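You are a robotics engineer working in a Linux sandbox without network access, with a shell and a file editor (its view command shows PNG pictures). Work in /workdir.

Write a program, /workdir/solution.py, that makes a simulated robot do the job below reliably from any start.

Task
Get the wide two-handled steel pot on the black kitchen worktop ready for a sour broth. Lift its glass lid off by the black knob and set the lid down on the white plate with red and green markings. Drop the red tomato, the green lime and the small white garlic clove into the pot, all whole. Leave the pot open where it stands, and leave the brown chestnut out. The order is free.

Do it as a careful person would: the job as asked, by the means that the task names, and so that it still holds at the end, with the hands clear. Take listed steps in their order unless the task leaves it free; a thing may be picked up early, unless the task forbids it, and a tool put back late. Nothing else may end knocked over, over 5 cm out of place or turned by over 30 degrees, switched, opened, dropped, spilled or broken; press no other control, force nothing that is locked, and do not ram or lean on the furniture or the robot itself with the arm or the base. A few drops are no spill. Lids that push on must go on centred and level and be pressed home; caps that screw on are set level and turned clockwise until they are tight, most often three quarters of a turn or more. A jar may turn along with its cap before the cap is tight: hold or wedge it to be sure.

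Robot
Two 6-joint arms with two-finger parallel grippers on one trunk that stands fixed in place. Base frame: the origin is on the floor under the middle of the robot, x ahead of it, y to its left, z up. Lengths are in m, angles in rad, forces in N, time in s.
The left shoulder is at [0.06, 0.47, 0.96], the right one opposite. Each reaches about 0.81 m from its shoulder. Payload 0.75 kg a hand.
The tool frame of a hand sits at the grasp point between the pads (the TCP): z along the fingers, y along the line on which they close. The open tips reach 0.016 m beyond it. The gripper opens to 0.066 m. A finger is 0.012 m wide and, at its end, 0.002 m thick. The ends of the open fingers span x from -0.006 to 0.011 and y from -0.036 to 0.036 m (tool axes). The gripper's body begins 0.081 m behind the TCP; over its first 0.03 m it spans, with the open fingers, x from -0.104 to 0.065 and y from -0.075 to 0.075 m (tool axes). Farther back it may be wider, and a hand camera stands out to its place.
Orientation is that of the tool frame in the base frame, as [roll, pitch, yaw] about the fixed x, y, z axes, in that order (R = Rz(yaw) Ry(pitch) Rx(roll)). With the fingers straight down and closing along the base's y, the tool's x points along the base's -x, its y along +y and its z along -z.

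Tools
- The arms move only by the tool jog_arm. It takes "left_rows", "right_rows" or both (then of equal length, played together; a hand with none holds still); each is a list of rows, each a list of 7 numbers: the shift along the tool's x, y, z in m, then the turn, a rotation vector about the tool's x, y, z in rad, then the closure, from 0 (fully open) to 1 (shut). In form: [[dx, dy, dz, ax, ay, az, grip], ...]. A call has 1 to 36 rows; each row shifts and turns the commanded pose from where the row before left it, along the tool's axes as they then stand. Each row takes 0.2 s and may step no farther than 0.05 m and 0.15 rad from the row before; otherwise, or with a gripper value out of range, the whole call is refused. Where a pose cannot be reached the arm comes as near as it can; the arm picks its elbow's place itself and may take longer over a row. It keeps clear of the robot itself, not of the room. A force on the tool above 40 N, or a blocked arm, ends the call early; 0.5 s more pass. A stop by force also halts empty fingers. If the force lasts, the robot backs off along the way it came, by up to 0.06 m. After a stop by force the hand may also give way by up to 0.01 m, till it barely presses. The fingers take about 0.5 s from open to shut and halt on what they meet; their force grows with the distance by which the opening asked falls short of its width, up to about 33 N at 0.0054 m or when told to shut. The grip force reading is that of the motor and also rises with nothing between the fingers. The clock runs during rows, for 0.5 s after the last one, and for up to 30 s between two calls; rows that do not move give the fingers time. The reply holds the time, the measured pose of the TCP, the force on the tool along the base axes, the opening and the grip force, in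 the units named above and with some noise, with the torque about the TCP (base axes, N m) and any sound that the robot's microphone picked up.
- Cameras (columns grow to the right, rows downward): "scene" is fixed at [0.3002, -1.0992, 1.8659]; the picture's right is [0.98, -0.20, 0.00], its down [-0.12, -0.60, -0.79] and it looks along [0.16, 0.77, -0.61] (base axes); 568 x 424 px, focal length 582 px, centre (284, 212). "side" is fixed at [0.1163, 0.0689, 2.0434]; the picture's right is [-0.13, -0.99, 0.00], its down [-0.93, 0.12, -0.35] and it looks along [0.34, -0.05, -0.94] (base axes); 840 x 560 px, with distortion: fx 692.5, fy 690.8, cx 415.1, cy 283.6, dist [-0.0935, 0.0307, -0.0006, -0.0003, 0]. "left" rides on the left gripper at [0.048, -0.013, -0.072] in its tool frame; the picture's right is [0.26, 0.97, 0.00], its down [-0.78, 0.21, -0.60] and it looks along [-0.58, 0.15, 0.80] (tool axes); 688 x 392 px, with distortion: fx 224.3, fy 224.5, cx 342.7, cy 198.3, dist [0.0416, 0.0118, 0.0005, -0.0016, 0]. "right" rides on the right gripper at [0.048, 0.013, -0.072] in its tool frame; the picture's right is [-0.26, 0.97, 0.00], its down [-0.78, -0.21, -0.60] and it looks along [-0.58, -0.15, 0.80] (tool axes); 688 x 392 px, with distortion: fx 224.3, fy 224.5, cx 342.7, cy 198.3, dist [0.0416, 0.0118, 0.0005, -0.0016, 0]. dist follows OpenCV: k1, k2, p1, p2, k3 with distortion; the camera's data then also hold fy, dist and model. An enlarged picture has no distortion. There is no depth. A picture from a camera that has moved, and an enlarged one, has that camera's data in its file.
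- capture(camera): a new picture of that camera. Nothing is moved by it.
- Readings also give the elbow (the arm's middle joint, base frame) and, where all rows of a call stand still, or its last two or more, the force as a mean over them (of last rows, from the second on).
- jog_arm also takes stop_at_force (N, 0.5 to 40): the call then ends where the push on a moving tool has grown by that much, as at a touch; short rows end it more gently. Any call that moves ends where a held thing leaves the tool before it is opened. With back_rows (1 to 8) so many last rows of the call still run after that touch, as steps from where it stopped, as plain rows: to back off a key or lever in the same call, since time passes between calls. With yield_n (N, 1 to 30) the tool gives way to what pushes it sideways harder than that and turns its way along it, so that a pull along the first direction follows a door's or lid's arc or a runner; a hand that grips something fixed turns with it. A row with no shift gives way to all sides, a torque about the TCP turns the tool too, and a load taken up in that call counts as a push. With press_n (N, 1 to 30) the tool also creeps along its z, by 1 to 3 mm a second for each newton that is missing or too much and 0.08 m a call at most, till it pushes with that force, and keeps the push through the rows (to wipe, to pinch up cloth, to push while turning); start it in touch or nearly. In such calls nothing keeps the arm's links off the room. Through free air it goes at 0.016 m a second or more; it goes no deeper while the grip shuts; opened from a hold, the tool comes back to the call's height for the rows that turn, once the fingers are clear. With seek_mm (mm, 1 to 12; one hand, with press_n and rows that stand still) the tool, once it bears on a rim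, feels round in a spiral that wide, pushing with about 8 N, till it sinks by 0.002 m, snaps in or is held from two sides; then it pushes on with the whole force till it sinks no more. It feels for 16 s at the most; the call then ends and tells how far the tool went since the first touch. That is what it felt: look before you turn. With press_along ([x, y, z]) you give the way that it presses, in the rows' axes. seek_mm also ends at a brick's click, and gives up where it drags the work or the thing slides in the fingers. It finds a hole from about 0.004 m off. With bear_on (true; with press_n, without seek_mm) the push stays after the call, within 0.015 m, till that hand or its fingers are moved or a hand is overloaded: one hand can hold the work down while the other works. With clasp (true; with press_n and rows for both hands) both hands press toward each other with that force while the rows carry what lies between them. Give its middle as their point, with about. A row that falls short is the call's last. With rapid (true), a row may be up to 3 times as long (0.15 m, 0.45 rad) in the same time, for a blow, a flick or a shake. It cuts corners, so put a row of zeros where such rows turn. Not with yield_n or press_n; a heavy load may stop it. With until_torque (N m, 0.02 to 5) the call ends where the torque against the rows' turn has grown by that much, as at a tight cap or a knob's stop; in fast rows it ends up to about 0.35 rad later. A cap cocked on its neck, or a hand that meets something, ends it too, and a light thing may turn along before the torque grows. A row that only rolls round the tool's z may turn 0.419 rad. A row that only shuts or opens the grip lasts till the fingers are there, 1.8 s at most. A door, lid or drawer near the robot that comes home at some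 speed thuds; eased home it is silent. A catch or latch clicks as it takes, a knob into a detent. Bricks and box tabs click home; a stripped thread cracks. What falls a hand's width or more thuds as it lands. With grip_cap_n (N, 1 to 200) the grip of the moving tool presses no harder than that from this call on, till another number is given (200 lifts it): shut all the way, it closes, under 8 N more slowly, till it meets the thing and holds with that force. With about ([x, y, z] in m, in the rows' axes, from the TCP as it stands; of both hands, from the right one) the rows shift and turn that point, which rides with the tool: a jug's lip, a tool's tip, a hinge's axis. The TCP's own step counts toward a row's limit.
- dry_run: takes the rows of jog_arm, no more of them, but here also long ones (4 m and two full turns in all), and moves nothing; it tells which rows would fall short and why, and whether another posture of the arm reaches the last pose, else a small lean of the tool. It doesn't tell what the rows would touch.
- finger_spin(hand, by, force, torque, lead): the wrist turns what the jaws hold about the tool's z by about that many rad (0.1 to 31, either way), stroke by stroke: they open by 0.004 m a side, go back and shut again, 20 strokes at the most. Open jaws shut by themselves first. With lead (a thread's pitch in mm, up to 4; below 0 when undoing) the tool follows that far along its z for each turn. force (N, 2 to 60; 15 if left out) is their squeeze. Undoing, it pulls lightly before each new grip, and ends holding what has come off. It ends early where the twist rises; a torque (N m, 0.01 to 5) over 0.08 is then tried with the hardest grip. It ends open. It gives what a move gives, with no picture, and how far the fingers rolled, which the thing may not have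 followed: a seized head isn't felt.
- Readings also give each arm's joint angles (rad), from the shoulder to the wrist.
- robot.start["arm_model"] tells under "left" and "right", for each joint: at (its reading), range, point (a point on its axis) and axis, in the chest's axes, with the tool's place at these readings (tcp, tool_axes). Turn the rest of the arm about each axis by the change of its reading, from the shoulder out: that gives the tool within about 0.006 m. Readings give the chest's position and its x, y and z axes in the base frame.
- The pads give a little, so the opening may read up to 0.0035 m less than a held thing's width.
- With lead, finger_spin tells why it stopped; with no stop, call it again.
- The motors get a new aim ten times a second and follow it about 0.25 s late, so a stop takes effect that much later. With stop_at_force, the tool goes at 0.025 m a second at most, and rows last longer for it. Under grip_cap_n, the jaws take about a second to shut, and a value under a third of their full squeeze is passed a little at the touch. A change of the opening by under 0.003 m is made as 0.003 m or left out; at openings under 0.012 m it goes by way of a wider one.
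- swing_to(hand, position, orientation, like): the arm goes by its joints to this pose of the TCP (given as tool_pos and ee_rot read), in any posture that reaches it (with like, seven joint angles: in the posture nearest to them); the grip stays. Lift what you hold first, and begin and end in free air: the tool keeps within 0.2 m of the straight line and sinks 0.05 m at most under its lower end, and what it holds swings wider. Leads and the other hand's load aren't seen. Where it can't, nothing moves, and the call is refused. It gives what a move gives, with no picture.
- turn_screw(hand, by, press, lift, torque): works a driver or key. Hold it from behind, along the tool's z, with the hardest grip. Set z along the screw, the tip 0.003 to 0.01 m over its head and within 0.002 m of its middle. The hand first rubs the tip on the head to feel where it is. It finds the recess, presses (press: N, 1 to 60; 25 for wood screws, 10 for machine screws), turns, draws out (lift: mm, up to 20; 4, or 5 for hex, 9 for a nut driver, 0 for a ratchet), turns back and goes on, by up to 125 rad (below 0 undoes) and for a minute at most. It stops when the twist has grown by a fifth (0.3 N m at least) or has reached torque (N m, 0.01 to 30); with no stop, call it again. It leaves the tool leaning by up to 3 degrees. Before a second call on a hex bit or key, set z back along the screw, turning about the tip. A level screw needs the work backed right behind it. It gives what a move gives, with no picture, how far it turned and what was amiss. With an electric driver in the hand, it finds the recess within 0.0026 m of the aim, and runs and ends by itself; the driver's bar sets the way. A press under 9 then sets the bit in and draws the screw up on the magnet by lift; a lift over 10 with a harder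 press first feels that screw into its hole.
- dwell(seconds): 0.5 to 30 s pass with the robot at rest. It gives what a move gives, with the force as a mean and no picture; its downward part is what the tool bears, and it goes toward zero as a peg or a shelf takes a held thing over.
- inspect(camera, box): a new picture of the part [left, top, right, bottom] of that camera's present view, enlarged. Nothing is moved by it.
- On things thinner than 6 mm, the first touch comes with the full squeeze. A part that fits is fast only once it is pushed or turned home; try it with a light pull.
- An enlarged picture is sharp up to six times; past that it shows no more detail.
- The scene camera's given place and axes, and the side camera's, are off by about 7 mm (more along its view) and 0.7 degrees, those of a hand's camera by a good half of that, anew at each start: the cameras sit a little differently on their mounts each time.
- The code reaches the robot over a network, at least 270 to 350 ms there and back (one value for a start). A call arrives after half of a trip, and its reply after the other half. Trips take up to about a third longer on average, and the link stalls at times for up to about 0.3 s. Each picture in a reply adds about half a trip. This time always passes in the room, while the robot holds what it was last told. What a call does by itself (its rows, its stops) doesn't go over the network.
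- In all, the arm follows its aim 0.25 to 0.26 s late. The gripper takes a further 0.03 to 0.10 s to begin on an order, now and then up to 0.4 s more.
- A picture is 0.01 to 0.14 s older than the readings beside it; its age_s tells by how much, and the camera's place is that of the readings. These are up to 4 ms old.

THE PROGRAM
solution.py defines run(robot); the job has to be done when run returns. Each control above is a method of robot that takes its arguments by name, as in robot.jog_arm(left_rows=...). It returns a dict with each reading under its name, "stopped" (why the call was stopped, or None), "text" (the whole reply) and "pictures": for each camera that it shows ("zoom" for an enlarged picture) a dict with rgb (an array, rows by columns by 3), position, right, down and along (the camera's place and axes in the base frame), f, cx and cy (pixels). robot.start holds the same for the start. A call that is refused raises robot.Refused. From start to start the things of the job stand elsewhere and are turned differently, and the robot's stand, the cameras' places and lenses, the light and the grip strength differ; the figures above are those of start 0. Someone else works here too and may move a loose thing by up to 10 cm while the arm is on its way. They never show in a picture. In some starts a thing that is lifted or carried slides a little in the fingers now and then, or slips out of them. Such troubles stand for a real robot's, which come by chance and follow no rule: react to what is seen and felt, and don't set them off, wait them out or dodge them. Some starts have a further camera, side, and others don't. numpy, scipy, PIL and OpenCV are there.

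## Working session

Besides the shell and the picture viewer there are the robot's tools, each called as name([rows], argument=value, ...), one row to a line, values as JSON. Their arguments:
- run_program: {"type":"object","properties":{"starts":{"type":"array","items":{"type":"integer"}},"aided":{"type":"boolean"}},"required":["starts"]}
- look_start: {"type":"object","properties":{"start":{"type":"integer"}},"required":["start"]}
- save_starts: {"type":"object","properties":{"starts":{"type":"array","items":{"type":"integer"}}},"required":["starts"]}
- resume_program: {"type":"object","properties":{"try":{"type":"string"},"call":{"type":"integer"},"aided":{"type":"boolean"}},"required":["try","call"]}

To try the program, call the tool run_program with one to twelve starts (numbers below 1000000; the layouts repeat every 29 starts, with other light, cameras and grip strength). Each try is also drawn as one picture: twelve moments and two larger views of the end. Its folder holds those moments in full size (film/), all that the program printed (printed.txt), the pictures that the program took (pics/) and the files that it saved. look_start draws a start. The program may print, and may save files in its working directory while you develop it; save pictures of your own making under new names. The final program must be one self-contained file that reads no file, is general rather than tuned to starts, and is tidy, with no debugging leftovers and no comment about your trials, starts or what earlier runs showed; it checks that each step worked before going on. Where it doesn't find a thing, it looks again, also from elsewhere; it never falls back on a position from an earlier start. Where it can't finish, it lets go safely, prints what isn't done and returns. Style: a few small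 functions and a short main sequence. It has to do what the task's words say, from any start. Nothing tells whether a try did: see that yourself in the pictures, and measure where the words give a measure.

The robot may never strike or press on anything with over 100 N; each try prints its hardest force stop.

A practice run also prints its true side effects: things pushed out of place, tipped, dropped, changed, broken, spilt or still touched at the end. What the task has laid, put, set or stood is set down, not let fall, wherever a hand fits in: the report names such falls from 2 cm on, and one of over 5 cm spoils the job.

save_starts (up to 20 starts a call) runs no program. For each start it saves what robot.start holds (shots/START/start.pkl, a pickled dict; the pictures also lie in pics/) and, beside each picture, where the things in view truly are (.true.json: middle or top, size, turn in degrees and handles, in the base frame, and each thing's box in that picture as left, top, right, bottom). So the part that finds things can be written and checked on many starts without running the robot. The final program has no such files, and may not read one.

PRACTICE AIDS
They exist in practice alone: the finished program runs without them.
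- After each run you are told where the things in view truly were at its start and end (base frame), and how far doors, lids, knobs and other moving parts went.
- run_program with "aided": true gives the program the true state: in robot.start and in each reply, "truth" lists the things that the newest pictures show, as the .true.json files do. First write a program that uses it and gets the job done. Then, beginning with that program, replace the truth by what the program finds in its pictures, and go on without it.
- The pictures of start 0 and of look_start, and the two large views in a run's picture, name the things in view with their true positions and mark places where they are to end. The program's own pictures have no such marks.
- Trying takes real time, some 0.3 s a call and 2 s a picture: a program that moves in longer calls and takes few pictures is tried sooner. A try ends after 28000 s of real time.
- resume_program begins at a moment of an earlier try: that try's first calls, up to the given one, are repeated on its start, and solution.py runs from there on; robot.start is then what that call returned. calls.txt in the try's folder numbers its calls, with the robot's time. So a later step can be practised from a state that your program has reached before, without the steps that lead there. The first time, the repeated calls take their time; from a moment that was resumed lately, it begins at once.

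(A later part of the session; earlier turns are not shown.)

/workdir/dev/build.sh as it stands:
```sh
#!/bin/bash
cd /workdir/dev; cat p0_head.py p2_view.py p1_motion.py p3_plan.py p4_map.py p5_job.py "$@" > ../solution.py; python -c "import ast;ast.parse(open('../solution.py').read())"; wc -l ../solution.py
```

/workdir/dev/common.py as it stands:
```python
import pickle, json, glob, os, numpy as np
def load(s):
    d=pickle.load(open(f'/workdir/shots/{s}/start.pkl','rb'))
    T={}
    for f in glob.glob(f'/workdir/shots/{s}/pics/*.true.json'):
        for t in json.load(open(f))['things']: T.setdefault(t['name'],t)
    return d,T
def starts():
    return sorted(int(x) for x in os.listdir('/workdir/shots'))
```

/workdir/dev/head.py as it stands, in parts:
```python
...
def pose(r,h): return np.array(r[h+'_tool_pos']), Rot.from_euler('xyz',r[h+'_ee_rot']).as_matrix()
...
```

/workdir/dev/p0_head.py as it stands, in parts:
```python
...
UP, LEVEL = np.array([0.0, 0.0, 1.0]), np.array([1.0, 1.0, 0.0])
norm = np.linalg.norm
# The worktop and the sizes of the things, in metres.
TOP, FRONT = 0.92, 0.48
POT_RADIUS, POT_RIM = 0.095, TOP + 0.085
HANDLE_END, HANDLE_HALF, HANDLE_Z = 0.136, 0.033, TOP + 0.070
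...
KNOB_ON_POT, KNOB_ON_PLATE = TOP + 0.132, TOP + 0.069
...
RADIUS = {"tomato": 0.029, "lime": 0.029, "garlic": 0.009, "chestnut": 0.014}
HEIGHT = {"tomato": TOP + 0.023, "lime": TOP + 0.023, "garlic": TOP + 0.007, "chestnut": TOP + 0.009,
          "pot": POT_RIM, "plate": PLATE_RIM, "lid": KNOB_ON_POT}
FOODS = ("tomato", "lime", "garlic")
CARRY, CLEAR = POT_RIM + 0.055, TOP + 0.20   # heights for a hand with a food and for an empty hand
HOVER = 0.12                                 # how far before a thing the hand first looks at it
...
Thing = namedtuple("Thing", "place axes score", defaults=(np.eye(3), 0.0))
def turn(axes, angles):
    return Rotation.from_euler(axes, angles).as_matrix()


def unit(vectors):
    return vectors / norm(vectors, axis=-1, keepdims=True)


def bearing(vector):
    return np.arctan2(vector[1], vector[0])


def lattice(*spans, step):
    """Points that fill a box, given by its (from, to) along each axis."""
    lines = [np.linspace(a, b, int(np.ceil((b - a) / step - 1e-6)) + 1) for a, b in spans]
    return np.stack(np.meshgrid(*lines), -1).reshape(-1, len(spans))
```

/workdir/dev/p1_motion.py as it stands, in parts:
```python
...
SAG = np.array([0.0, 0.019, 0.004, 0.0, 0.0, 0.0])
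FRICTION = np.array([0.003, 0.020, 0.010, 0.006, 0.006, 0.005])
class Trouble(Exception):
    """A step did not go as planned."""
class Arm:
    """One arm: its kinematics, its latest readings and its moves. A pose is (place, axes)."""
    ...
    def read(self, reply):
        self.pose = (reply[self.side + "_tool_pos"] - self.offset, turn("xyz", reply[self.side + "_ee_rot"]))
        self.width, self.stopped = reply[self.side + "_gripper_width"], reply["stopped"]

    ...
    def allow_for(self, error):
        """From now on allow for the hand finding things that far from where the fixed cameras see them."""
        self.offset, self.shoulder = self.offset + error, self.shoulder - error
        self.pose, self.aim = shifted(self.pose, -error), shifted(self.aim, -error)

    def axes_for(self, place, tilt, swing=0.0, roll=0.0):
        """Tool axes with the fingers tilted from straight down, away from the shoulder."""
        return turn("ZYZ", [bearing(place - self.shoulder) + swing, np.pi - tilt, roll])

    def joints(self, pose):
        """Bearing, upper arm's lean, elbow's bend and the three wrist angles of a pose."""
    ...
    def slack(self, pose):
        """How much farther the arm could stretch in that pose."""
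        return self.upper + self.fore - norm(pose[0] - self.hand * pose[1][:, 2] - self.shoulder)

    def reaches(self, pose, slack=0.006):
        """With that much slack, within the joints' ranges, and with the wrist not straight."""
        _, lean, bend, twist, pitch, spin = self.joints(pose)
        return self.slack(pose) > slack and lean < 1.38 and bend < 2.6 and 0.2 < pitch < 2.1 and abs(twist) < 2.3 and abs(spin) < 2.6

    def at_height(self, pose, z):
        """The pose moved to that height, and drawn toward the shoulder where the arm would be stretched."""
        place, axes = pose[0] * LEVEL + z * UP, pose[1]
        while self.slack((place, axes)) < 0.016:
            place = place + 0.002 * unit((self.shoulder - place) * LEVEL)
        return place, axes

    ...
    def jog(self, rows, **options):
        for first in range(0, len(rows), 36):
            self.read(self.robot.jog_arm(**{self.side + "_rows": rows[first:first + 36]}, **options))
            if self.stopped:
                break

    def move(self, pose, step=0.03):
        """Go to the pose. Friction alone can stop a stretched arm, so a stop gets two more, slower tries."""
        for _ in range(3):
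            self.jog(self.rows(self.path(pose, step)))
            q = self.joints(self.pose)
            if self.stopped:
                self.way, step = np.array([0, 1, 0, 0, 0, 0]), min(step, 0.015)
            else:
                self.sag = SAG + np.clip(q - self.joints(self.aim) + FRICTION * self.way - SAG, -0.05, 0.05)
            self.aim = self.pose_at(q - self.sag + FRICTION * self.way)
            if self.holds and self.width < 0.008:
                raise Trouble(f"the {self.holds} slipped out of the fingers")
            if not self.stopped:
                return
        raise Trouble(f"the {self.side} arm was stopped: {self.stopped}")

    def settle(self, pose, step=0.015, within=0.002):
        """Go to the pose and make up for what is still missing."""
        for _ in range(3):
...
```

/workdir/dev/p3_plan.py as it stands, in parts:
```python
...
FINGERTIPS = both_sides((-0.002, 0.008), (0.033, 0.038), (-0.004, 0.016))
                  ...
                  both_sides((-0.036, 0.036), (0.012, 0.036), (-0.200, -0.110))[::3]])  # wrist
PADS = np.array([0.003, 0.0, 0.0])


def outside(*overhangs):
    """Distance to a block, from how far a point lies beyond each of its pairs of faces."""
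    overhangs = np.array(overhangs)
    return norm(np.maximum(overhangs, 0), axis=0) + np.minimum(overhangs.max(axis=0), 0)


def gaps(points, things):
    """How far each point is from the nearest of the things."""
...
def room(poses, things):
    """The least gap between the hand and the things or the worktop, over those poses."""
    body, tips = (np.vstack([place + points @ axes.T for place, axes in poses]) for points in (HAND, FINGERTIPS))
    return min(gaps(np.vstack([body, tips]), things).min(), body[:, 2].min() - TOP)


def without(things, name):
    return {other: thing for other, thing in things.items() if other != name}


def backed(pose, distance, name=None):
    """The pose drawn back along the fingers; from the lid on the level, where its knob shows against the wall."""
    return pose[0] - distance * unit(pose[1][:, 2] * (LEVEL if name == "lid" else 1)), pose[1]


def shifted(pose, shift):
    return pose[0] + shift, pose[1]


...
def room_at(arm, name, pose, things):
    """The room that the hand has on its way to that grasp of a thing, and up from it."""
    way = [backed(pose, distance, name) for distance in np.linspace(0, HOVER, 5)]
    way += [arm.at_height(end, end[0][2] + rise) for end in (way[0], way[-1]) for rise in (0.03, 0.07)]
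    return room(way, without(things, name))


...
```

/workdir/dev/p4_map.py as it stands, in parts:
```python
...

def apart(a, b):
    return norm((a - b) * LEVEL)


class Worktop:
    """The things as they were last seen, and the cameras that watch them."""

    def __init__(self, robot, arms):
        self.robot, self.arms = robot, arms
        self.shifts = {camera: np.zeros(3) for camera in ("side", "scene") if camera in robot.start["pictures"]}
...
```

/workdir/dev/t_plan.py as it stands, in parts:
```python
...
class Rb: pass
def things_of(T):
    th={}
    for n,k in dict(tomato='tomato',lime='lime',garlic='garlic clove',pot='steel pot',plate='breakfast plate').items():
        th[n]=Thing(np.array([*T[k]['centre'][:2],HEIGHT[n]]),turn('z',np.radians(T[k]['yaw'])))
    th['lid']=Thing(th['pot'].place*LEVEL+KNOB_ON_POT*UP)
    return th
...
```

```bash
cd /workdir/dev; export OMP_NUM_THREADS=1 OPENBLAS_NUM_THREADS=1; cat > t22b.py <<'E'
from t_plan import *
d,T=load(22); r=Rb(); r.start=d; th=things_of(T); A=[Arm(r,x) for x in ('left','right')]
print(A[0].upper,A[0].fore,A[0].hand)
th['lid']=Thing(th['plate'].place*LEVEL+KNOB_ON_PLATE*UP); del th['lime'], th['garlic']
res=[]
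for a in A:
  t=th['tomato']
  for tilt,swing,roll in itertools.product(np.radians(range(36,70,3)),np.radians(range(-60,61,6)),np.radians(range(-90,91,10))):
    axes=a.axes_for(t.place,tilt,swing,roll); pose=(t.place-axes@PADS,axes)
    low=(TOP+0.002-pose[0][2]-(FINGERTIPS@axes[2]).min())
    for mode,p in (('back',backed(pose,max(low/-axes[2,2],0))),('up',shifted(pose,max(low,0)*UP)),('back10',backed(pose,max(low/-axes[2,2],0.01)))):
        if a.reaches(p,0.002):
            res.append((a.side,mode,*np.degrees([tilt,swing,roll]).round(),round(abs(axes[2,1]),2),round(1000*norm(p[0]-pose[0])),round(1000*a.slack(p)),round(1000*room([p],without(th,'tomato'))),round(1000*room_at(a,'tomato',p,th))))
pickle.dump(res,open('/tmp/r22.pkl','wb'))
for sl in (0.3,0.45,0.6,0.8):
  for sk in (6,12,20):
   for off in (6,11,16):
    c=[x for x in res if x[5]<=sl and x[7]>=sk and x[6]<=off]
    if c: print('slant',sl,'slack',sk,'off',off,max(c,key=lambda x:x[-1]))
E
python t22b.py | sed 's/np.float64//g'
```

```text
0.3058749744585196 0.29999156654812814 0.19970585870224236
slant 0.3 slack 6 off 6 ('right', 'back', (60.0), (-36.0), (-20.0), (0.3), 5, 8, 2, 2)
slant 0.3 slack 6 off 11 ('left', 'back10', (60.0), (0.0), (0.0), (0.0), 10, 7, 13, 13)
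slant 0.3 slack 6 off 16 ('left', 'back10', (60.0), (0.0), (0.0), (0.0), 10, 7, 13, 13)
slant 0.3 slack 12 off 6 ('right', 'back', (54.0), (-24.0), (-20.0), (0.28), 5, 18, 1, 1)
slant 0.3 slack 12 off 11 ('left', 'back10', (63.0), (-6.0), (0.0), (0.0), 10, 12, 8, 8)
slant 0.3 slack 12 off 16 ('left', 'back10', (63.0), (-6.0), (0.0), (0.0), 10, 12, 8, 8)
slant 0.3 slack 20 off 6 ('right', 'up', (57.0), (-24.0), (-20.0), (0.29), 3, 22, 0, 0)
slant 0.3 slack 20 off 11 ('right', 'back10', (66.0), (-36.0), (0.0), (0.0), 10, 21, 3, 3)
slant 0.3 slack 20 off 16 ('right', 'back10', (66.0), (-36.0), (0.0), (0.0), 10, 21, 3, 3)
slant 0.45 slack 6 off 6 ('right', 'back', (60.0), (-36.0), (-20.0), (0.3), 5, 8, 2, 2)
slant 0.45 slack 6 off 11 ('left', 'back10', (60.0), (0.0), (0.0), (0.0), 10, 7, 13, 13)
slant 0.45 slack 6 off 16 ('left', 'back10', (60.0), (0.0), (0.0), (0.0), 10, 7, 13, 13)
slant 0.45 slack 12 off 6 ('right', 'back', (54.0), (-24.0), (-20.0), (0.28), 5, 18, 1, 1)
slant 0.45 slack 12 off 11 ('left', 'back10', (63.0), (-6.0), (0.0), (0.0), 10, 12, 8, 8)
slant 0.45 slack 12 off 16 ('left', 'back10', (63.0), (-6.0), (0.0), (0.0), 10, 12, 8, 8)
slant 0.45 slack 20 off 6 ('right', 'up', (57.0), (-24.0), (-20.0), (0.29), 3, 22, 0, 0)
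slant 0.45 slack 20 off 11 ('right', 'back', (51.0), (-18.0), (-30.0), (0.39), 11, 22, 4, 3)
slant 0.45 slack 20 off 16 ('right', 'back', (63.0), (-36.0), (30.0), (0.45), 16, 21, 5, 4)
slant 0.6 slack 6 off 6 ('right', 'back', (60.0), (-36.0), (-20.0), (0.3), 5, 8, 2, 2)
slant 0.6 slack 6 off 11 ('left', 'back10', (60.0), (0.0), (0.0), (0.0), 10, 7, 13, 13)
slant 0.6 slack 6 off 16 ('left', 'back10', (60.0), (0.0), (0.0), (0.0), 10, 7, 13, 13)
slant 0.6 slack 12 off 6 ('right', 'back', (54.0), (-24.0), (-20.0), (0.28), 5, 18, 1, 1)
slant 0.6 slack 12 off 11 ('right', 'up', (60.0), (-30.0), (-40.0), (0.56), 11, 16, 10, 10)
slant 0.6 slack 12 off 16 ('right', 'up', (60.0), (-30.0), (-40.0), (0.56), 11, 16, 10, 10)
slant 0.6 slack 20 off 6 ('right', 'up', (57.0), (-24.0), (-20.0), (0.29), 3, 22, 0, 0)
slant 0.6 slack 20 off 11 ('right', 'up', (60.0), (-24.0), (-40.0), (0.56), 11, 26, 8, 8)
slant 0.6 slack 20 off 16 ('right', 'up', (60.0), (-24.0), (-40.0), (0.56), 11, 26, 8, 8)
slant 0.8 slack 6 off 6 ('right', 'back', (60.0), (-36.0), (-20.0), (0.3), 5, 8, 2, 2)
slant 0.8 slack 6 off 11 ('left', 'back10', (60.0), (0.0), (0.0), (0.0), 10, 7, 13, 13)
slant 0.8 slack 6 off 16 ('left', 'back10', (60.0), (0.0), (0.0), (0.0), 10, 7, 13, 13)
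slant 0.8 slack 12 off 6 ('right', 'back', (54.0), (-24.0), (-20.0), (0.28), 5, 18, 1, 1)
slant 0.8 slack 12 off 11 ('right', 'up', (60.0), (-30.0), (-40.0), (0.56), 11, 16, 10, 10)
slant 0.8 slack 12 off 16 ('right', 'up', (60.0), (-30.0), (-40.0), (0.56), 11, 16, 10, 10)
slant 0.8 slack 20 off 6 ('right', 'up', (57.0), (-24.0), (-20.0), (0.29), 3, 22, 0, 0)
slant 0.8 slack 20 off 11 ('right', 'up', (60.0), (-24.0), (-40.0), (0.56), 11, 26, 8, 8)
slant 0.8 slack 20 off 16 ('right', 'up', (60.0), (-24.0), (-40.0), (0.56), 11, 26, 8, 8)
```

```bash
cd /workdir/runs/011_start22; grep -n "STEP" notes.txt; awk '/STEP move_food right tomato/{f=1} f' notes.txt | head -50; ls film pics | head -120
```

```text
12:[8] STEP move_lid right lid tilt 58 bend 1.44 room 0.034 cpu 6.3
48:[31] STEP move_food right lime tilt 50 bend 0.70 room 0.024 cpu 14.1
83:[53] STEP move_food left garlic tilt 32 bend 1.32 room 0.030 cpu 13.5
119:[76] STEP move_food right garlic tilt 39 bend 0.71 room 0.026 cpu 9.6
153:[98] STEP move_food right tomato tilt 60 bend 0.56 room 0.000 cpu 10.2
[98] STEP move_food right tomato tilt 60 bend 0.56 room 0.000 cpu 10.2
[99]   move r travel [0.529, -0.063, 1.12] err [9.8, -6.1, -23.1] bend 0.83 sag [6.7, 23.3, 13.9] w 0.0661
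[100]   move r travel [0.529, -0.063, 1.006] err [2.0, -0.2, -0.3] bend 1.12 sag [5.3, 30.8, -0.0] w 0.0661
[102]   see pot ([0.576, -0.221, 1.005], 0.32, [-9.0, -7.1, 0.0]) 
[102]   see plate ([0.593, -0.484, 0.942], 0.37, [-11.4, -5.0, 0.0]) 
[102]   see tomato ([0.629, -0.041, 0.943], 0.62, [-11.8, -2.4, 0.0]) 
[102]   see chestnut ([0.681, 0.068, 0.929], 0.75, [-16.9, 2.3, 0.0]) 
[102]   see lid ([0.591, -0.475, 0.989], 0.51, [-11.4, -0.7, -1.0]) 
[103] LOOK tomato [0.625, -0.038, 0.947] score 0.46 range 0.195 from guess [-4.5, 3.7, 4.2] ('from truth', [-16.2, 1.3, 4.2])
[103]    offset [9.5, 10.1, 6.9]
[104]   move r settle [0.58, -0.052, 0.976] err [0.5, -0.4, 0.1] bend 0.90 sag [3.5, 29.7, 1.9] w 0.0661
[105] LOOK tomato [0.628, -0.043, 0.943] score 0.42 range 0.142 from guess [-1.2, -1.3, 0.2] ('from truth', [-13.0, -3.8, 0.2])
[105]    offset [8.3, 8.8, 7.1]
[106]   move r settle [0.603, -0.047, 0.962] err [-0.2, -1.6, 0.2] bend 0.79 sag [3.6, 26.5, 7.0] w 0.0661
[107] LOOK tomato [0.628, -0.043, 0.943] score 0.34 range 0.118 from guess [-0.8, -1.2, -0.2] ('from truth', [-12.5, -3.7, -0.2])
[107]    offset [7.6, 7.6, 6.8]
[108]   move r settle [0.63, -0.04, 0.946] err [-1.5, 3.5, 15.9] bend 0.60 sag [8.0, 6.3, 6.3] w 0.0661
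[109]   move r settle [0.63, -0.04, 0.946] err [0.2, 3.5, 14.7] bend 0.58 sag [14.9, -0.6, -11.6] w 0.0661
[110]   move r settle [0.63, -0.04, 0.946] err [-1.0, 4.0, 15.9] bend 0.59 sag [18.0, -18.7, -16.9] w 0.0661
[111] GRIP right 1.0 w 0.0508 [0.629, -0.036, 0.962]
[112]   move r settle [0.616, -0.046, 1.06] err [7.1, -8.1, -53.7] bend 0.50 sag [0.0, 35.9, 10.1] w 0.0497
[113]   move r settle [0.616, -0.046, 1.06] err [-0.2, 1.9, 4.2] bend 0.47 sag [1.6, 32.3, 11.2] w 0.0497
[114] STOP stopped in row 9 (right hand): the held thing left the tool; the commanded pose is now the measured one
[114] says: stopped in row 9 (right hand): the held thing left the tool; the commanded pose is now the measured one
[115]   move r carry [0.57, -0.22, 1.06] err [-2.3, 0.5, 5.3] bend 0.68 sag [1.6, 17.1, 21.7] w 0.0000
[116] GRIP right 0.0 w 0.0661 [0.567, -0.22, 1.066]
[117]   move r travel [0.556, -0.225, 1.12] err [-1.2, -0.6, 2.3] bend 0.50 sag [2.0, -3.7, 53.2] w 0.0661
[118]   move r travel [0.372, -0.478, 1.163] err [-9.1, 7.3, 12.2] bend 1.81 sag [50.0, -31.0, 43.0] w 0.0661
[120]   see lid ([0.591, -0.475, 0.989], 0.5, [-11.4, -0.7, -1.0]) 
[120]   see plate ([0.592, -0.484, 0.942], 0.37, [-11.6, -4.6, 0.0]) 
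[120]   see pot ([0.578, -0.221, 1.005], 0.31, [-11.5, -3.1, 0.0]) 
[120]   see tomato NONE in pot
[120]   see lime ([0.563, -0.225, 0.943], 0.43, [-10.9, -6.4, -4.0]) in pot
[120]   see garlic NONE in pot
[120]   see chestnut ([0.681, 0.068, 0.929], 0.75, [-16.8, 2.3, 0.0]) 
film:
00_0s.png
01_24s.png
02_40s.png
03_60s.png
04_82s.png
05_104s.png
06_133s.png
07_163s.png
08_189s.png
09_225s.png
10_243s.png
11_276s.png

pics:
000_left.json
000_left.png
000_right.json
000_right.png
000_scene.json
000_scene.png
000_side.json
000_side.png
002_left.json
002_left.png
005_right.json
005_right.png
006_side.json
006_side.png
007_scene.json
007_scene.png
008_side.json
008_side.png
009_scene.json
009_scene.png
013_side.json
013_side.png
014_scene.json
014_scene.png
015_right.json
015_right.png
018_right.json
018_right.png
020_right.json
020_right.png
027_side.json
027_side.png
028_scene.json
028_scene.png
037_side.json
037_side.png
038_scene.json
038_scene.png
042_side.json
042_side.png
043_scene.json
043_scene.png
044_right.json
044_right.png
047_right.json
047_right.png
049_right.json
049_right.png
056_side.json
056_side.png
057_scene.json
057_scene.png
064_side.json
064_side.png
065_scene.json
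065_scene.png
069_side.json
069_side.png
070_scene.json
070_scene.png
071_left.json
071_left.png
073_left.json
073_left.png
076_left.json
076_left.png
092_side.json
092_side.png
093_scene.json
093_scene.png
097_side.json
097_side.png
098_scene.json
098_scene.png
099_right.json
099_right.png
101_right.json
101_right.png
103_right.json
103_right.png
109_side.json
109_side.png
110_scene.json
110_scene.png
117_side.json
117_side.png
118_scene.json
118_scene.png
122_side.json
122_side.png
123_scene.json
123_scene.png
124_right.json
124_right.png
126_right.json
126_right.png
128_right.json
128_right.png
142_side.json
142_side.png
143_scene.json
143_scene.png
```

```bash
cd /workdir/runs/010_start3; grep -E "move|STOP|STEP|GRIP|says" notes.txt | cut -c1-150 | head -130
```

```text
[1]   move l travel [0.38, 0.47, 1.17] err [-6.1, 0.2, 8.3] bend 1.82 sag [-0.2, -10.3, 7.2] w 0.0660
[3]   move r travel [0.38, -0.47, 1.17] err [-7.1, 0.1, 9.0] bend 1.82 sag [4.9, -9.9, 1.3] w 0.0660
[18] STEP move_lid right lid tilt 58 bend 1.33 room 0.034 cpu 8.5
[19]   move r travel [0.485, -0.244, 1.12] err [4.3, 2.4, -9.8] bend 1.65 sag [6.2, 14.3, 0.5] w 0.0660
[20]   move r travel [0.485, -0.244, 1.055] err [1.3, -2.3, -2.0] bend 1.82 sag [-2.1, 17.5, 1.0] w 0.0660
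[24]   move r settle [0.533, -0.216, 1.063] err [-1.4, -0.9, -0.3] bend 1.60 sag [-0.6, 13.1, 5.7] w 0.0660
[26]   move r settle [0.557, -0.2, 1.061] err [0.7, 0.4, -0.3] bend 1.47 sag [-0.2, 17.1, -1.9] w 0.0660
[28]   move r settle [0.586, -0.185, 1.06] err [0.4, 1.9, 0.3] bend 1.33 sag [3.5, 21.3, -9.9] w 0.0660
[29] GRIP right 1.0 w 0.0406 [0.586, -0.182, 1.061]
[30]   move r settle [0.586, -0.182, 1.1] err [-1.0, 1.4, -4.1] bend 1.23 sag [5.5, 23.6, -2.4] w 0.0406
[31]   move r carry [0.627, -0.432, 1.1] err [-0.4, -2.0, 0.2] bend 1.29 sag [1.8, 19.3, 6.6] w 0.0406
[34]   move r settle [0.627, -0.432, 1.017] err [1.4, -3.1, 0.0] bend 1.46 sag [-1.3, 21.3, 3.4] w 0.0406
[35]   move r settle [0.627, -0.432, 1.017] err [-1.9, 2.5, 0.5] bend 1.47 sag [1.8, 16.2, 8.8] w 0.0406
[36]   move r settle [0.627, -0.432, 1.017] err [1.1, -1.0, 1.3] bend 1.46 sag [2.6, 15.9, 4.5] w 0.0406
[37]   move r set_down [0.627, -0.432, 0.991] err [1.1, -1.4, 5.9] bend 1.50 sag [-1.4, 10.3, -0.7] w 0.0406
[38] GRIP right 0.0 w 0.0660 [0.628, -0.435, 0.993]
[39]   move r set_down [0.575, -0.46, 1.034] err [-1.4, 2.2, -1.2] bend 1.65 sag [4.1, 6.8, 6.3] w 0.0660
[40]   move r travel [0.573, -0.458, 1.12] err [0.9, -0.5, 0.5] bend 1.43 sag [3.2, 10.6, -1.3] w 0.0660
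[41]   move r travel [0.38, -0.47, 1.17] err [-4.1, 0.1, 3.3] bend 1.82 sag [2.3, -6.4, 2.7] w 0.0660
[43] STEP drop_food right tomato tilt 50 bend 0.49 room 0.023 cpu 12.8
[44]   move r travel [0.505, -0.016, 1.12] err [2.5, 3.2, -17.8] bend 0.71 sag [4.7, 23.1, -0.3] w 0.0660
[45]   move r travel [0.505, -0.016, 1.022] err [1.5, -0.8, 1.4] bend 1.04 sag [2.0, 23.1, -3.7] w 0.0660
[49]   move r settle [0.536, 0.013, 0.991] err [-0.6, -0.4, -0.9] bend 0.83 sag [3.1, 24.4, -6.5] w 0.0660
[51]   move r settle [0.553, 0.021, 0.974] err [0.8, 0.6, 0.2] bend 0.72 sag [0.7, 27.6, -12.8] w 0.0660
[53]   move r settle [0.576, 0.034, 0.952] err [0.1, -0.5, -1.8] bend 0.53 sag [0.2, 25.4, -1.8] w 0.0660
[54] GRIP right 1.0 w 0.0515 [0.577, 0.034, 0.95]
[55]   move r settle [0.552, 0.01, 1.06] err [1.7, -0.6, -2.5] bend 0.50 sag [-1.5, 34.6, -12.6] w 0.0514
[56]   move r carry [0.553, -0.204, 1.06] err [-1.1, 3.0, 8.7] bend 0.51 sag [4.2, 15.3, -3.7] w 0.0514
[59]   move r settle [0.579, -0.19, 0.982] err [1.0, -3.0, -6.4] bend 0.58 sag [0.9, 32.0, -15.5] w 0.0514
[60]   move r settle [0.579, -0.19, 0.982] err [0.3, 2.2, -1.5] bend 0.59 sag [1.0, 37.2, -19.4] w 0.0514
[61] GRIP right 0.0 w 0.0660 [0.579, -0.188, 0.982]
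[62]   move r travel [0.517, -0.221, 1.12] err [-3.7, 2.8, 6.4] bend 0.50 sag [8.6, 27.1, -23.4] w 0.0660
[63]   move r travel [0.38, -0.47, 1.17] err [-7.7, -0.6, 1.7] bend 1.85 sag [5.8, -9.1, 2.7] w 0.0660
[65] STEP relay_food left lime tilt 32 bend 0.69 room 0.035 cpu 3.9
[66]   move l travel [0.475, 0.157, 1.12] err [3.4, -4.0, -11.4] bend 0.48 sag [-1.5, 30.1, -23.4] w 0.0660
[67]   move l travel [0.511, 0.129, 1.046] err [-1.0, 0.9, -0.7] bend 0.48 sag [0.3, 26.0, -16.4] w 0.0660
[71]   move l settle [0.534, 0.136, 1.01] err [0.2, 0.5, -2.8] bend 0.56 sag [-0.5, 22.2, 1.8] w 0.0660
[73]   move l settle [0.546, 0.144, 0.982] err [-0.1, 0.2, -2.6] bend 0.63 sag [1.2, 22.8, 7.3] w 0.0660
[75]   move l settle [0.56, 0.153, 0.952] err [1.0, 1.4, 3.3] bend 0.67 sag [2.9, 20.1, 2.7] w 0.0660
[76]   move l settle [0.56, 0.153, 0.952] err [-1.7, -1.5, -2.8] bend 0.69 sag [-0.0, 19.8, 11.1] w 0.0660
[77]   move l settle [0.56, 0.153, 0.952] err [0.9, 1.2, 1.7] bend 0.67 sag [2.1, 22.2, 1.0] w 0.0660
[78] GRIP left 1.0 w 0.0508 [0.562, 0.155, 0.955]
[79]   move l travel [0.55, 0.163, 1.03] err [-2.2, -2.7, -1.7] bend 0.53 sag [-3.9, 19.1, 12.1] w 0.0508
[80]   move l travel [0.496, 0.09, 1.03] err [-1.0, 0.3, 6.0] bend 0.50 sag [-4.9, 17.7, -5.5] w 0.0508
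[81]   move l travel [0.525, 0.065, 0.982] err [2.6, -1.4, -3.0] bend 0.17 sag [-1.6, 32.6, -25.2] w 0.0508
[82]   move l settle [0.525, 0.065, 0.972] err [1.7, 0.8, -2.3] bend 0.26 sag [-1.8, 46.8, -41.9] w 0.0508
[83]   move l set_down [0.525, 0.065, 0.946] err [-0.4, 2.7, 10.2] bend 0.44 sag [0.4, 15.6, -14.8] w 0.0508
[84] GRIP left 0.0 w 0.0658 [0.525, 0.069, 0.956]
[85]   move l set_down [0.49, 0.053, 1.011] err [-0.6, -2.2, -10.7] bend 0.19 sag [-4.2, 47.3, -39.6] w 0.0658
[86]   move l travel [0.43, 0.108, 1.12] err [-2.1, 1.9, 1.2] bend 0.55 sag [-4.6, 20.8, 1.0] w 0.0658
[87]   move l travel [0.38, 0.47, 1.17] err [-5.9, -0.3, 9.0] bend 1.82 sag [-2.4, -5.3, -2.0] w 0.0658
[89] STEP drop_food right lime tilt 50 bend 0.63 room 0.024 cpu 4.3
[90]   move r travel [0.47, 0.003, 1.12] err [5.6, 4.3, -20.2] bend 0.82 sag [6.7, 31.9, -11.3] w 0.0660
[91]   move r travel [0.47, 0.003, 1.022] err [0.5, -3.5, 1.3] bend 1.15 sag [4.3, 23.4, -2.9] w 0.0660
[95]   move r settle [0.489, 0.043, 0.994] err [1.9, -1.5, -0.6] bend 0.92 sag [-0.8, 26.8, -10.3] w 0.0660
[97]   move r settle [0.503, 0.06, 0.974] err [-0.6, -0.0, -2.0] bend 0.82 sag [0.4, 25.8, -1.2] w 0.0660
[99]   move r settle [0.52, 0.079, 0.951] err [-0.4, 2.0, 1.4] bend 0.62 sag [2.7, 31.8, -17.1] w 0.0660
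[100]   move r settle [0.52, 0.079, 0.951] err [0.6, 0.9, -2.6] bend 0.62 sag [1.9, 41.6, -28.6] w 0.0660
[101]   move r settle [0.52, 0.079, 0.951] err [0.9, -1.4, -2.3] bend 0.64 sag [-2.0, 40.1, -17.7] w 0.0660
[102] GRIP right 1.0 w 0.0485 [0.521, 0.076, 0.949]
[103]   move r settle [0.507, 0.059, 1.06] err [1.1, -1.3, -0.2] bend 0.50 sag [-2.3, 44.2, -27.6] w 0.0485
[104]   move r carry [0.55, -0.199, 1.06] err [-1.4, 5.1, 7.3] bend 0.50 sag [3.2, 33.9, -30.3] w 0.0485
[107]   move r settle [0.576, -0.184, 0.98] err [-1.1, -3.7, -5.6] bend 0.62 sag [1.8, 29.3, -5.1] w 0.0469
[108]   move r settle [0.576, -0.184, 0.98] err [-1.2, 1.7, 2.2] bend 0.59 sag [1.6, 30.7, -15.2] w 0.0469
[109] GRIP right 0.0 w 0.0659 [0.575, -0.182, 0.984]
[110]   move r travel [0.514, -0.216, 1.12] err [-1.8, 2.4, 2.7] bend 0.53 sag [7.4, 15.2, 4.0] w 0.0659
[111]   move r travel [0.38, -0.47, 1.17] err [-4.5, -0.7, 7.5] bend 1.81 sag [2.7, -2.7, -3.2] w 0.0659
[113] STEP relay_food left garlic tilt 32 bend 1.51 room 0.030 cpu 5.5
[114]   move l travel [0.515, 0.435, 1.12] err [2.1, -0.3, -9.6] bend 1.31 sag [-0.5, 11.0, 4.0] w 0.0658
[115]   move l travel [0.515, 0.435, 1.042] err [2.3, 1.0, -0.4] bend 1.55 sag [1.1, 18.2, -3.1] w 0.0658
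[119]   move l settle [0.552, 0.431, 1.002] err [-0.6, -1.3, 0.2] bend 1.51 sag [-0.1, 18.0, -4.6] w 0.0658
[121]   move l settle [0.565, 0.428, 0.976] err [-0.0, 1.2, 0.3] bend 1.51 sag [1.4, 15.9, -1.5] w 0.0658
[123]   move l settle [0.58, 0.426, 0.947] err [0.0, 1.5, 0.3] bend 1.49 sag [4.1, 17.2, -6.8] w 0.0658
[124] GRIP left 1.0 w 0.0166 [0.583, 0.426, 0.947]
[125]   move l travel [0.583, 0.426, 1.03] err [-1.0, -1.5, 0.2] bend 1.32 sag [-2.6, 9.7, 6.3] w 0.0166
[126]   move l travel [0.517, 0.022, 1.03] err [-1.0, -0.0, -4.0] bend 0.50 sag [-0.6, 22.7, -9.8] w 0.0166
[127]   move l travel [0.529, 0.01, 0.977] err [1.9, 1.9, -2.0] bend 0.58 sag [0.5, 23.2, -4.3] w 0.0166
[128]   move l settle [0.529, 0.01, 0.967] err [-0.9, -1.2, -3.5] bend 0.61 sag [-0.9, 27.8, -2.5] w 0.0166
[129]   move l settle [0.529, 0.01, 0.967] err [1.1, 0.8, 5.6] bend 0.60 sag [0.1, 24.1, -12.6] w 0.0166
[130]   move l settle [0.529, 0.01, 0.967] err [-1.5, 0.2, -8.1] bend 0.64 sag [0.9, 23.1, 14.2] w 0.0166
[131]   move l set_down [0.529, 0.01, 0.941] err [2.3, -0.8, 7.7] bend 0.67 sag [1.7, 18.8, 1.8] w 0.0166
[132] GRIP left 0.0 w 0.0653 [0.527, 0.006, 0.946]
[133]   move l set_down [0.502, 0.036, 1.006] err [-1.6, 0.2, -2.4] bend 0.80 sag [1.2, 24.5, -4.9] w 0.0658
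[134]   move l travel [0.479, 0.058, 1.12] err [0.2, -0.6, 1.8] bend 0.51 sag [1.4, 20.4, -0.9] w 0.0658
[135]   move l travel [0.38, 0.47, 1.17] err [-5.4, -1.3, 9.6] bend 1.82 sag [2.1, -6.1, -3.1] w 0.0658
[137] STEP drop_food right garlic tilt 39 bend 0.68 room 0.026 cpu 7.7
[138]   move r travel [0.467, -0.025, 1.12] err [4.9, 1.8, -15.1] bend 0.62 sag [3.2, 31.8, -19.3] w 0.0659
[139]   move r travel [0.467, -0.025, 1.033] err [-0.8, -0.8, -0.5] bend 1.00 sag [3.4, 26.2, -7.6] w 0.0659
[143]   move r settle [0.493, 0.002, 0.992] err [-2.3, 2.5, 0.4] bend 0.85 sag [8.2, 26.0, -7.9] w 0.0659
[145]   move r settle [0.511, 0.011, 0.968] err [2.0, -2.3, -1.1] bend 0.77 sag [2.2, 26.7, -7.0] w 0.0659
[147]   move r settle [0.526, 0.02, 0.943] err [0.3, -0.1, -0.4] bend 0.68 sag [1.4, 26.7, -5.8] w 0.0659
[148] GRIP right 1.0 w 0.0166 [0.528, 0.02, 0.943]
[149]   move r settle [0.509, 0.0, 1.06] err [1.4, -1.4, -1.9] bend 0.51 sag [-2.6, 29.2, -5.8] w 0.0166
[150]   move r carry [0.551, -0.204, 1.06] err [-0.6, 4.0, 5.3] bend 0.49 sag [4.4, 31.3, -25.6] w 0.0166
[153]   move r settle [0.58, -0.188, 0.978] err [3.9, -6.2, 8.0] bend 0.60 sag [-4.4, 14.1, -17.7] w 0.0164
[154]   move r settle [0.58, -0.188, 0.978] err [2.6, -5.0, 7.3] bend 0.58 sag [-12.4, 9.0, -31.6] w 0.0164
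[155]   move r settle [0.58, -0.188, 0.978] err [3.9, -3.6, 6.4] bend 0.60 sag [-20.2, -2.2, -29.3] w 0.0164
[156] GRIP right 0.0 w 0.0660 [0.571, -0.175, 0.96]
[157]   move r travel [0.504, -0.214, 1.12] err [-6.5, 14.8, -20.0] bend 0.53 sag [3.4, 29.1, -17.8] w 0.0660
[158]   move r travel [0.38, -0.47, 1.17] err [-7.8, -0.9, 4.9] bend 1.84 sag [4.7, -7.4, -0.2] w 0.0660
```

```bash
cd /workdir/dev; mkdir -p old1; cp p*.py rec.py old1/; python - <<'E'
import re
def sub(f,a,b,n=1):
    s=open(f).read(); assert s.count(a)>=1,(f,a); open(f,'w').write(s.replace(a,b) if n==0 else s.replace(a,b,n))
sub('p0_head.py',"TOP, FRONT = 0.92, 0.48\n","TOP = 0.92\n")
sub('p0_head.py','''def lattice(*spans, step):''','''def apart(a, b):
    return norm((a - b) * LEVEL)


def shifted(pose, shift):
    return pose[0] + shift, pose[1]


def lattice(*spans, step):''')
sub('p4_map.py','''def apart(a, b):
    return norm((a - b) * LEVEL)


''','')
# exact tracking of the command
sub('p1_motion.py','''            if self.stopped:
                break

    def move''','''            if self.stopped:
                self.aim = self.pose
                break

    def move''')
s=open('p1_motion.py').read()
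a=s.index("            q = self.joints(self.pose)\n            if self.stopped:"); b=s.index("        raise Trouble(f\"the {self.side} arm was stopped")
s=s[:a]+'''            if self.holds and self.width < 0.008:
                raise Trouble(f"the {self.holds} slipped out of the fingers")
            if not self.stopped:
                lag = self.joints(self.pose) - self.joints(self.aim) + FRICTION * self.way
                self.sag = np.clip(lag, SAG - 0.04, SAG + 0.04)
                return
            step = min(step, 0.015)
'''+s[b:]
open('p1_motion.py','w').write(s)

s=open('p3_plan.py').read()
a=s.index("def shifted(")
s=s[:a]+'''def lift_height(pose):
    return max(CARRY, pose[0][2] + 0.04)


def room_at(arm, name, pose, things):
    """The room that the hand has on its way down to that grasp of a thing, and up from it."""
    hover = backed(pose, HOVER, name)
    corners = arm.at_height(hover, CLEAR), hover, pose, arm.at_height(pose, lift_height(pose))
    way = [(place, pose[1]) for a, b in zip(corners, corners[1:]) for place in np.linspace(a[0], b[0], 5)[1:]]
    return room(way, without(things, name))


def risk(arm, pose, gap=np.inf):
    """What it costs that the arm is stretched in the pose, or that the hand has little room."""
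    slack = arm.slack(pose)
    tight = np.maximum(0, [0.03 - slack, 0.012 - slack, 0.022 - gap, 0.008 - gap]) @ [40, 150, 150, 600]
    return tight if gap > 0 and slack > -0.02 else np.inf


def grasps(arm, name, thing):
    """Ways to hold a thing where it is, as (cost, pose); plain ones cost least."""
    if name == "lid":
        for tilt, swing in itertools.product(np.radians(range(58, 70, 2)), np.radians(range(-40, 41, 10))):
            axes = arm.axes_for(thing.place, tilt, swing)
            yield 2 * tilt + abs(swing), (thing.place - axes @ PADS, axes)
        return
    for tilt, swing, roll in itertools.product(np.radians([25, 32, 39, 45, 50, 55, 60, 63]),
                                               np.radians(range(-60, 61, 12)), np.radians(range(-60, 61, 15))):
        slant = np.sin(tilt) * abs(np.sin(roll))
        if slant < (0.05 if name == "garlic" else 0.3):
            axes = arm.axes_for(thing.place, tilt, swing, roll)
            pose = thing.place - axes @ PADS, axes
            cost = 1.5 * abs(tilt - 0.58) + 0.5 * abs(swing) + 0.4 * abs(roll) + 2 * slant
            cost += 0.9 * (name == "lime") * (axes[:, 1] @ thing.axes[:, 0]) ** 2
            too_low = (TOP + 0.002 - pose[0][2] - (FINGERTIPS @ axes[2]).min()) / -axes[2, 2]
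            yield cost, backed(pose, max(too_low, 0.0))
            yield cost + 0.6, backed(pose, max(too_low, 0.01))


def carried(arm, grasp, place, goal):
    """The pose that brings what was grasped at that place upright to the goal, with the arm straight behind it."""
    swung = turn("z", bearing(goal - arm.shoulder) - bearing(grasp[1][:, 2]))
    return goal + swung @ (grasp[0] - place), swung @ grasp[1]


def plan_grasp(arm, name, things, goal=None):
    """The best way for this arm to take a thing, and to set it down at the goal if there is one."""
    best, others = NO_PLAN, without(things, name)
    for cost, grasp in sorted(grasps(arm, name, things[name]), key=cheapest):
        if cost + risk(arm, grasp) >= best.cost:
            continue
        ends = [grasp] if goal is None else [grasp, carried(arm, grasp, things[name].place, goal)]
        if (cost + sum(risk(arm, end, room([end], others)) for end in ends) < best.cost
                and all(arm.reaches(end, -0.02) for end in ends) and arm.reaches(backed(grasp, HOVER, name))):
            cost += sum(risk(arm, end, room_at(arm, name, end, things)) for end in ends)
            best = min(best, Plan(cost, arm, name, grasp, goal), key=cheapest)
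    return best


def plan_drop(arm, name, things):
    """The pose that holds a food low over the pot with room to spare, or None if it is out of reach."""
    pot, best = things["pot"].place * LEVEL, (np.inf, None)
    inward, widest = unit(arm.shoulder * LEVEL - pot), min(0.05, POT_RADIUS - RADIUS[name] - 0.024)
    for z, shift, tilt in itertools.product(POT_RIM + np.arange(0, 0.051, 0.01), np.linspace(-0.015, widest, 7),
                                            np.radians([15, 25, 35, 45, 55, 62, 68, 74])):
        place = pot + shift * inward + z * UP
        pose = place, arm.axes_for(place, tilt)
        cost = 25 * z + 8 * abs(shift) + 0.1 * tilt + risk(arm, pose)
        if cost < best[0] and arm.reaches(pose, 0.011):
            way = [(place, pose[1]) for place in np.linspace(place, arm.at_height(pose, CARRY)[0], 3)]
            if room(way, without(things, name)) > 0.018:
                best = cost, pose
    return best[1]


def plan_relay(arm, other, name, things, front):
    """The best way to set a food down, clear of the worktop's front edge, where the other arm can take it on."""
    best = NO_PLAN
    for spot in lattice((front + 0.05, front + 0.07), (-0.06, 0.10), [HEIGHT[name]] * 2, step=0.02):
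        cost = plan_grasp(other, name, things | {name: Thing(spot)}).cost + 4 * (front + 0.07 - spot[0])
        if cost < best.cost:
            plan = plan_grasp(arm, name, things, spot)
            best = min(best, plan._replace(cost=cost + plan.cost), key=cheapest)
    return best
'''
s=s.replace('''PADS = np.array([0.003, 0.0, 0.0])
''','''PADS = np.array([0.003, 0.0, 0.0])

# Which arm takes which thing in which pose, and where it sets it down; with no goal it drops it into the pot.
Plan = namedtuple("Plan", "cost arm name grasp goal", defaults=(None,) * 4)
NO_PLAN = Plan(np.inf)


def cheapest(option):
    return option[0]
''')
open('p3_plan.py','w').write(s)
E
cat > t_plan.py <<'E'
from common import *
import time,sys
exec(''.join(open(f).read() for f in ('p0_head.py','p2_view.py','p1_motion.py','p3_plan.py','p4_map.py','p5_job.py')))
class Rb: pass
def things_of(T):
    th={}
    for n,k in dict(tomato='tomato',lime='lime',garlic='garlic clove',pot='steel pot',plate='breakfast plate').items():
        th[n]=Thing(np.array([*T[k]['centre'][:2],HEIGHT[n]]),turn('z',np.radians(T[k]['yaw'])))
    th['lid']=Thing(th['pot'].place*LEVEL+KNOB_ON_POT*UP)
    return th
def desc(a,n,p,th): return '%s%s t%.0f g%.0f b%.2f '%(n[0],a.side[0].upper(),np.degrees(np.arccos(-p[1][2,2])),1000*room_at(a,n,p,th),a.joints(p)[2])
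def play(d,th,front,err=0,rs=None):
    r=Rb(); r.start=d; t0=time.time(); A=[Arm(r,x) for x in ('left','right')]
    if err:
        common=rs.normal(0,err,3)*LEVEL
        for a in A: a.allow_for(common+rs.normal(0,0.006,3))
    top=Worktop(r,A); top.things=th; top.front=front; line=''
    for k in range(9):
        p=choose(top,Counter())
        if p.arm is None:
            if [n for n in FOODS if n in th]: line+='| STUCK %s'%[n for n in FOODS if n in th]
            break
        a,n=p.arm,p.name; line+='| '+desc(a,n,p.grasp,th)
        if p.goal is not None:
            q=carried(a,p.grasp,th[n].place,p.goal)
            if n!='lid': line+='RELAY %s g%.0f b%.2f'%(p.goal[:2].round(2),1000*room_at(a,n,q,th),a.joints(q)[2])
            th[n]=Thing(p.goal,q[1]@p.grasp[1].T@th[n].axes)
        else: dp=plan_drop(a,n,th); line+='z%.0f b%.2f'%(1000*(dp[0][2]-POT_RIM),a.joints(dp)[2]); del th[n]
    return line+' %.1fs'%(time.time()-t0)
def simulate(s,err=0,rs=None):
    d,T=load(s); return '%2d '%s+play(d,things_of(T),0.53 if s%29 in (24,26) else 0.48,err,rs)
if __name__=='__main__':
  rs=np.random.RandomState(1)
  for s in eval(sys.argv[1]): print(simulate(s,float(sys.argv[2]) if len(sys.argv)>2 else 0,rs),flush=True)
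E
```

```text
(no output)
```

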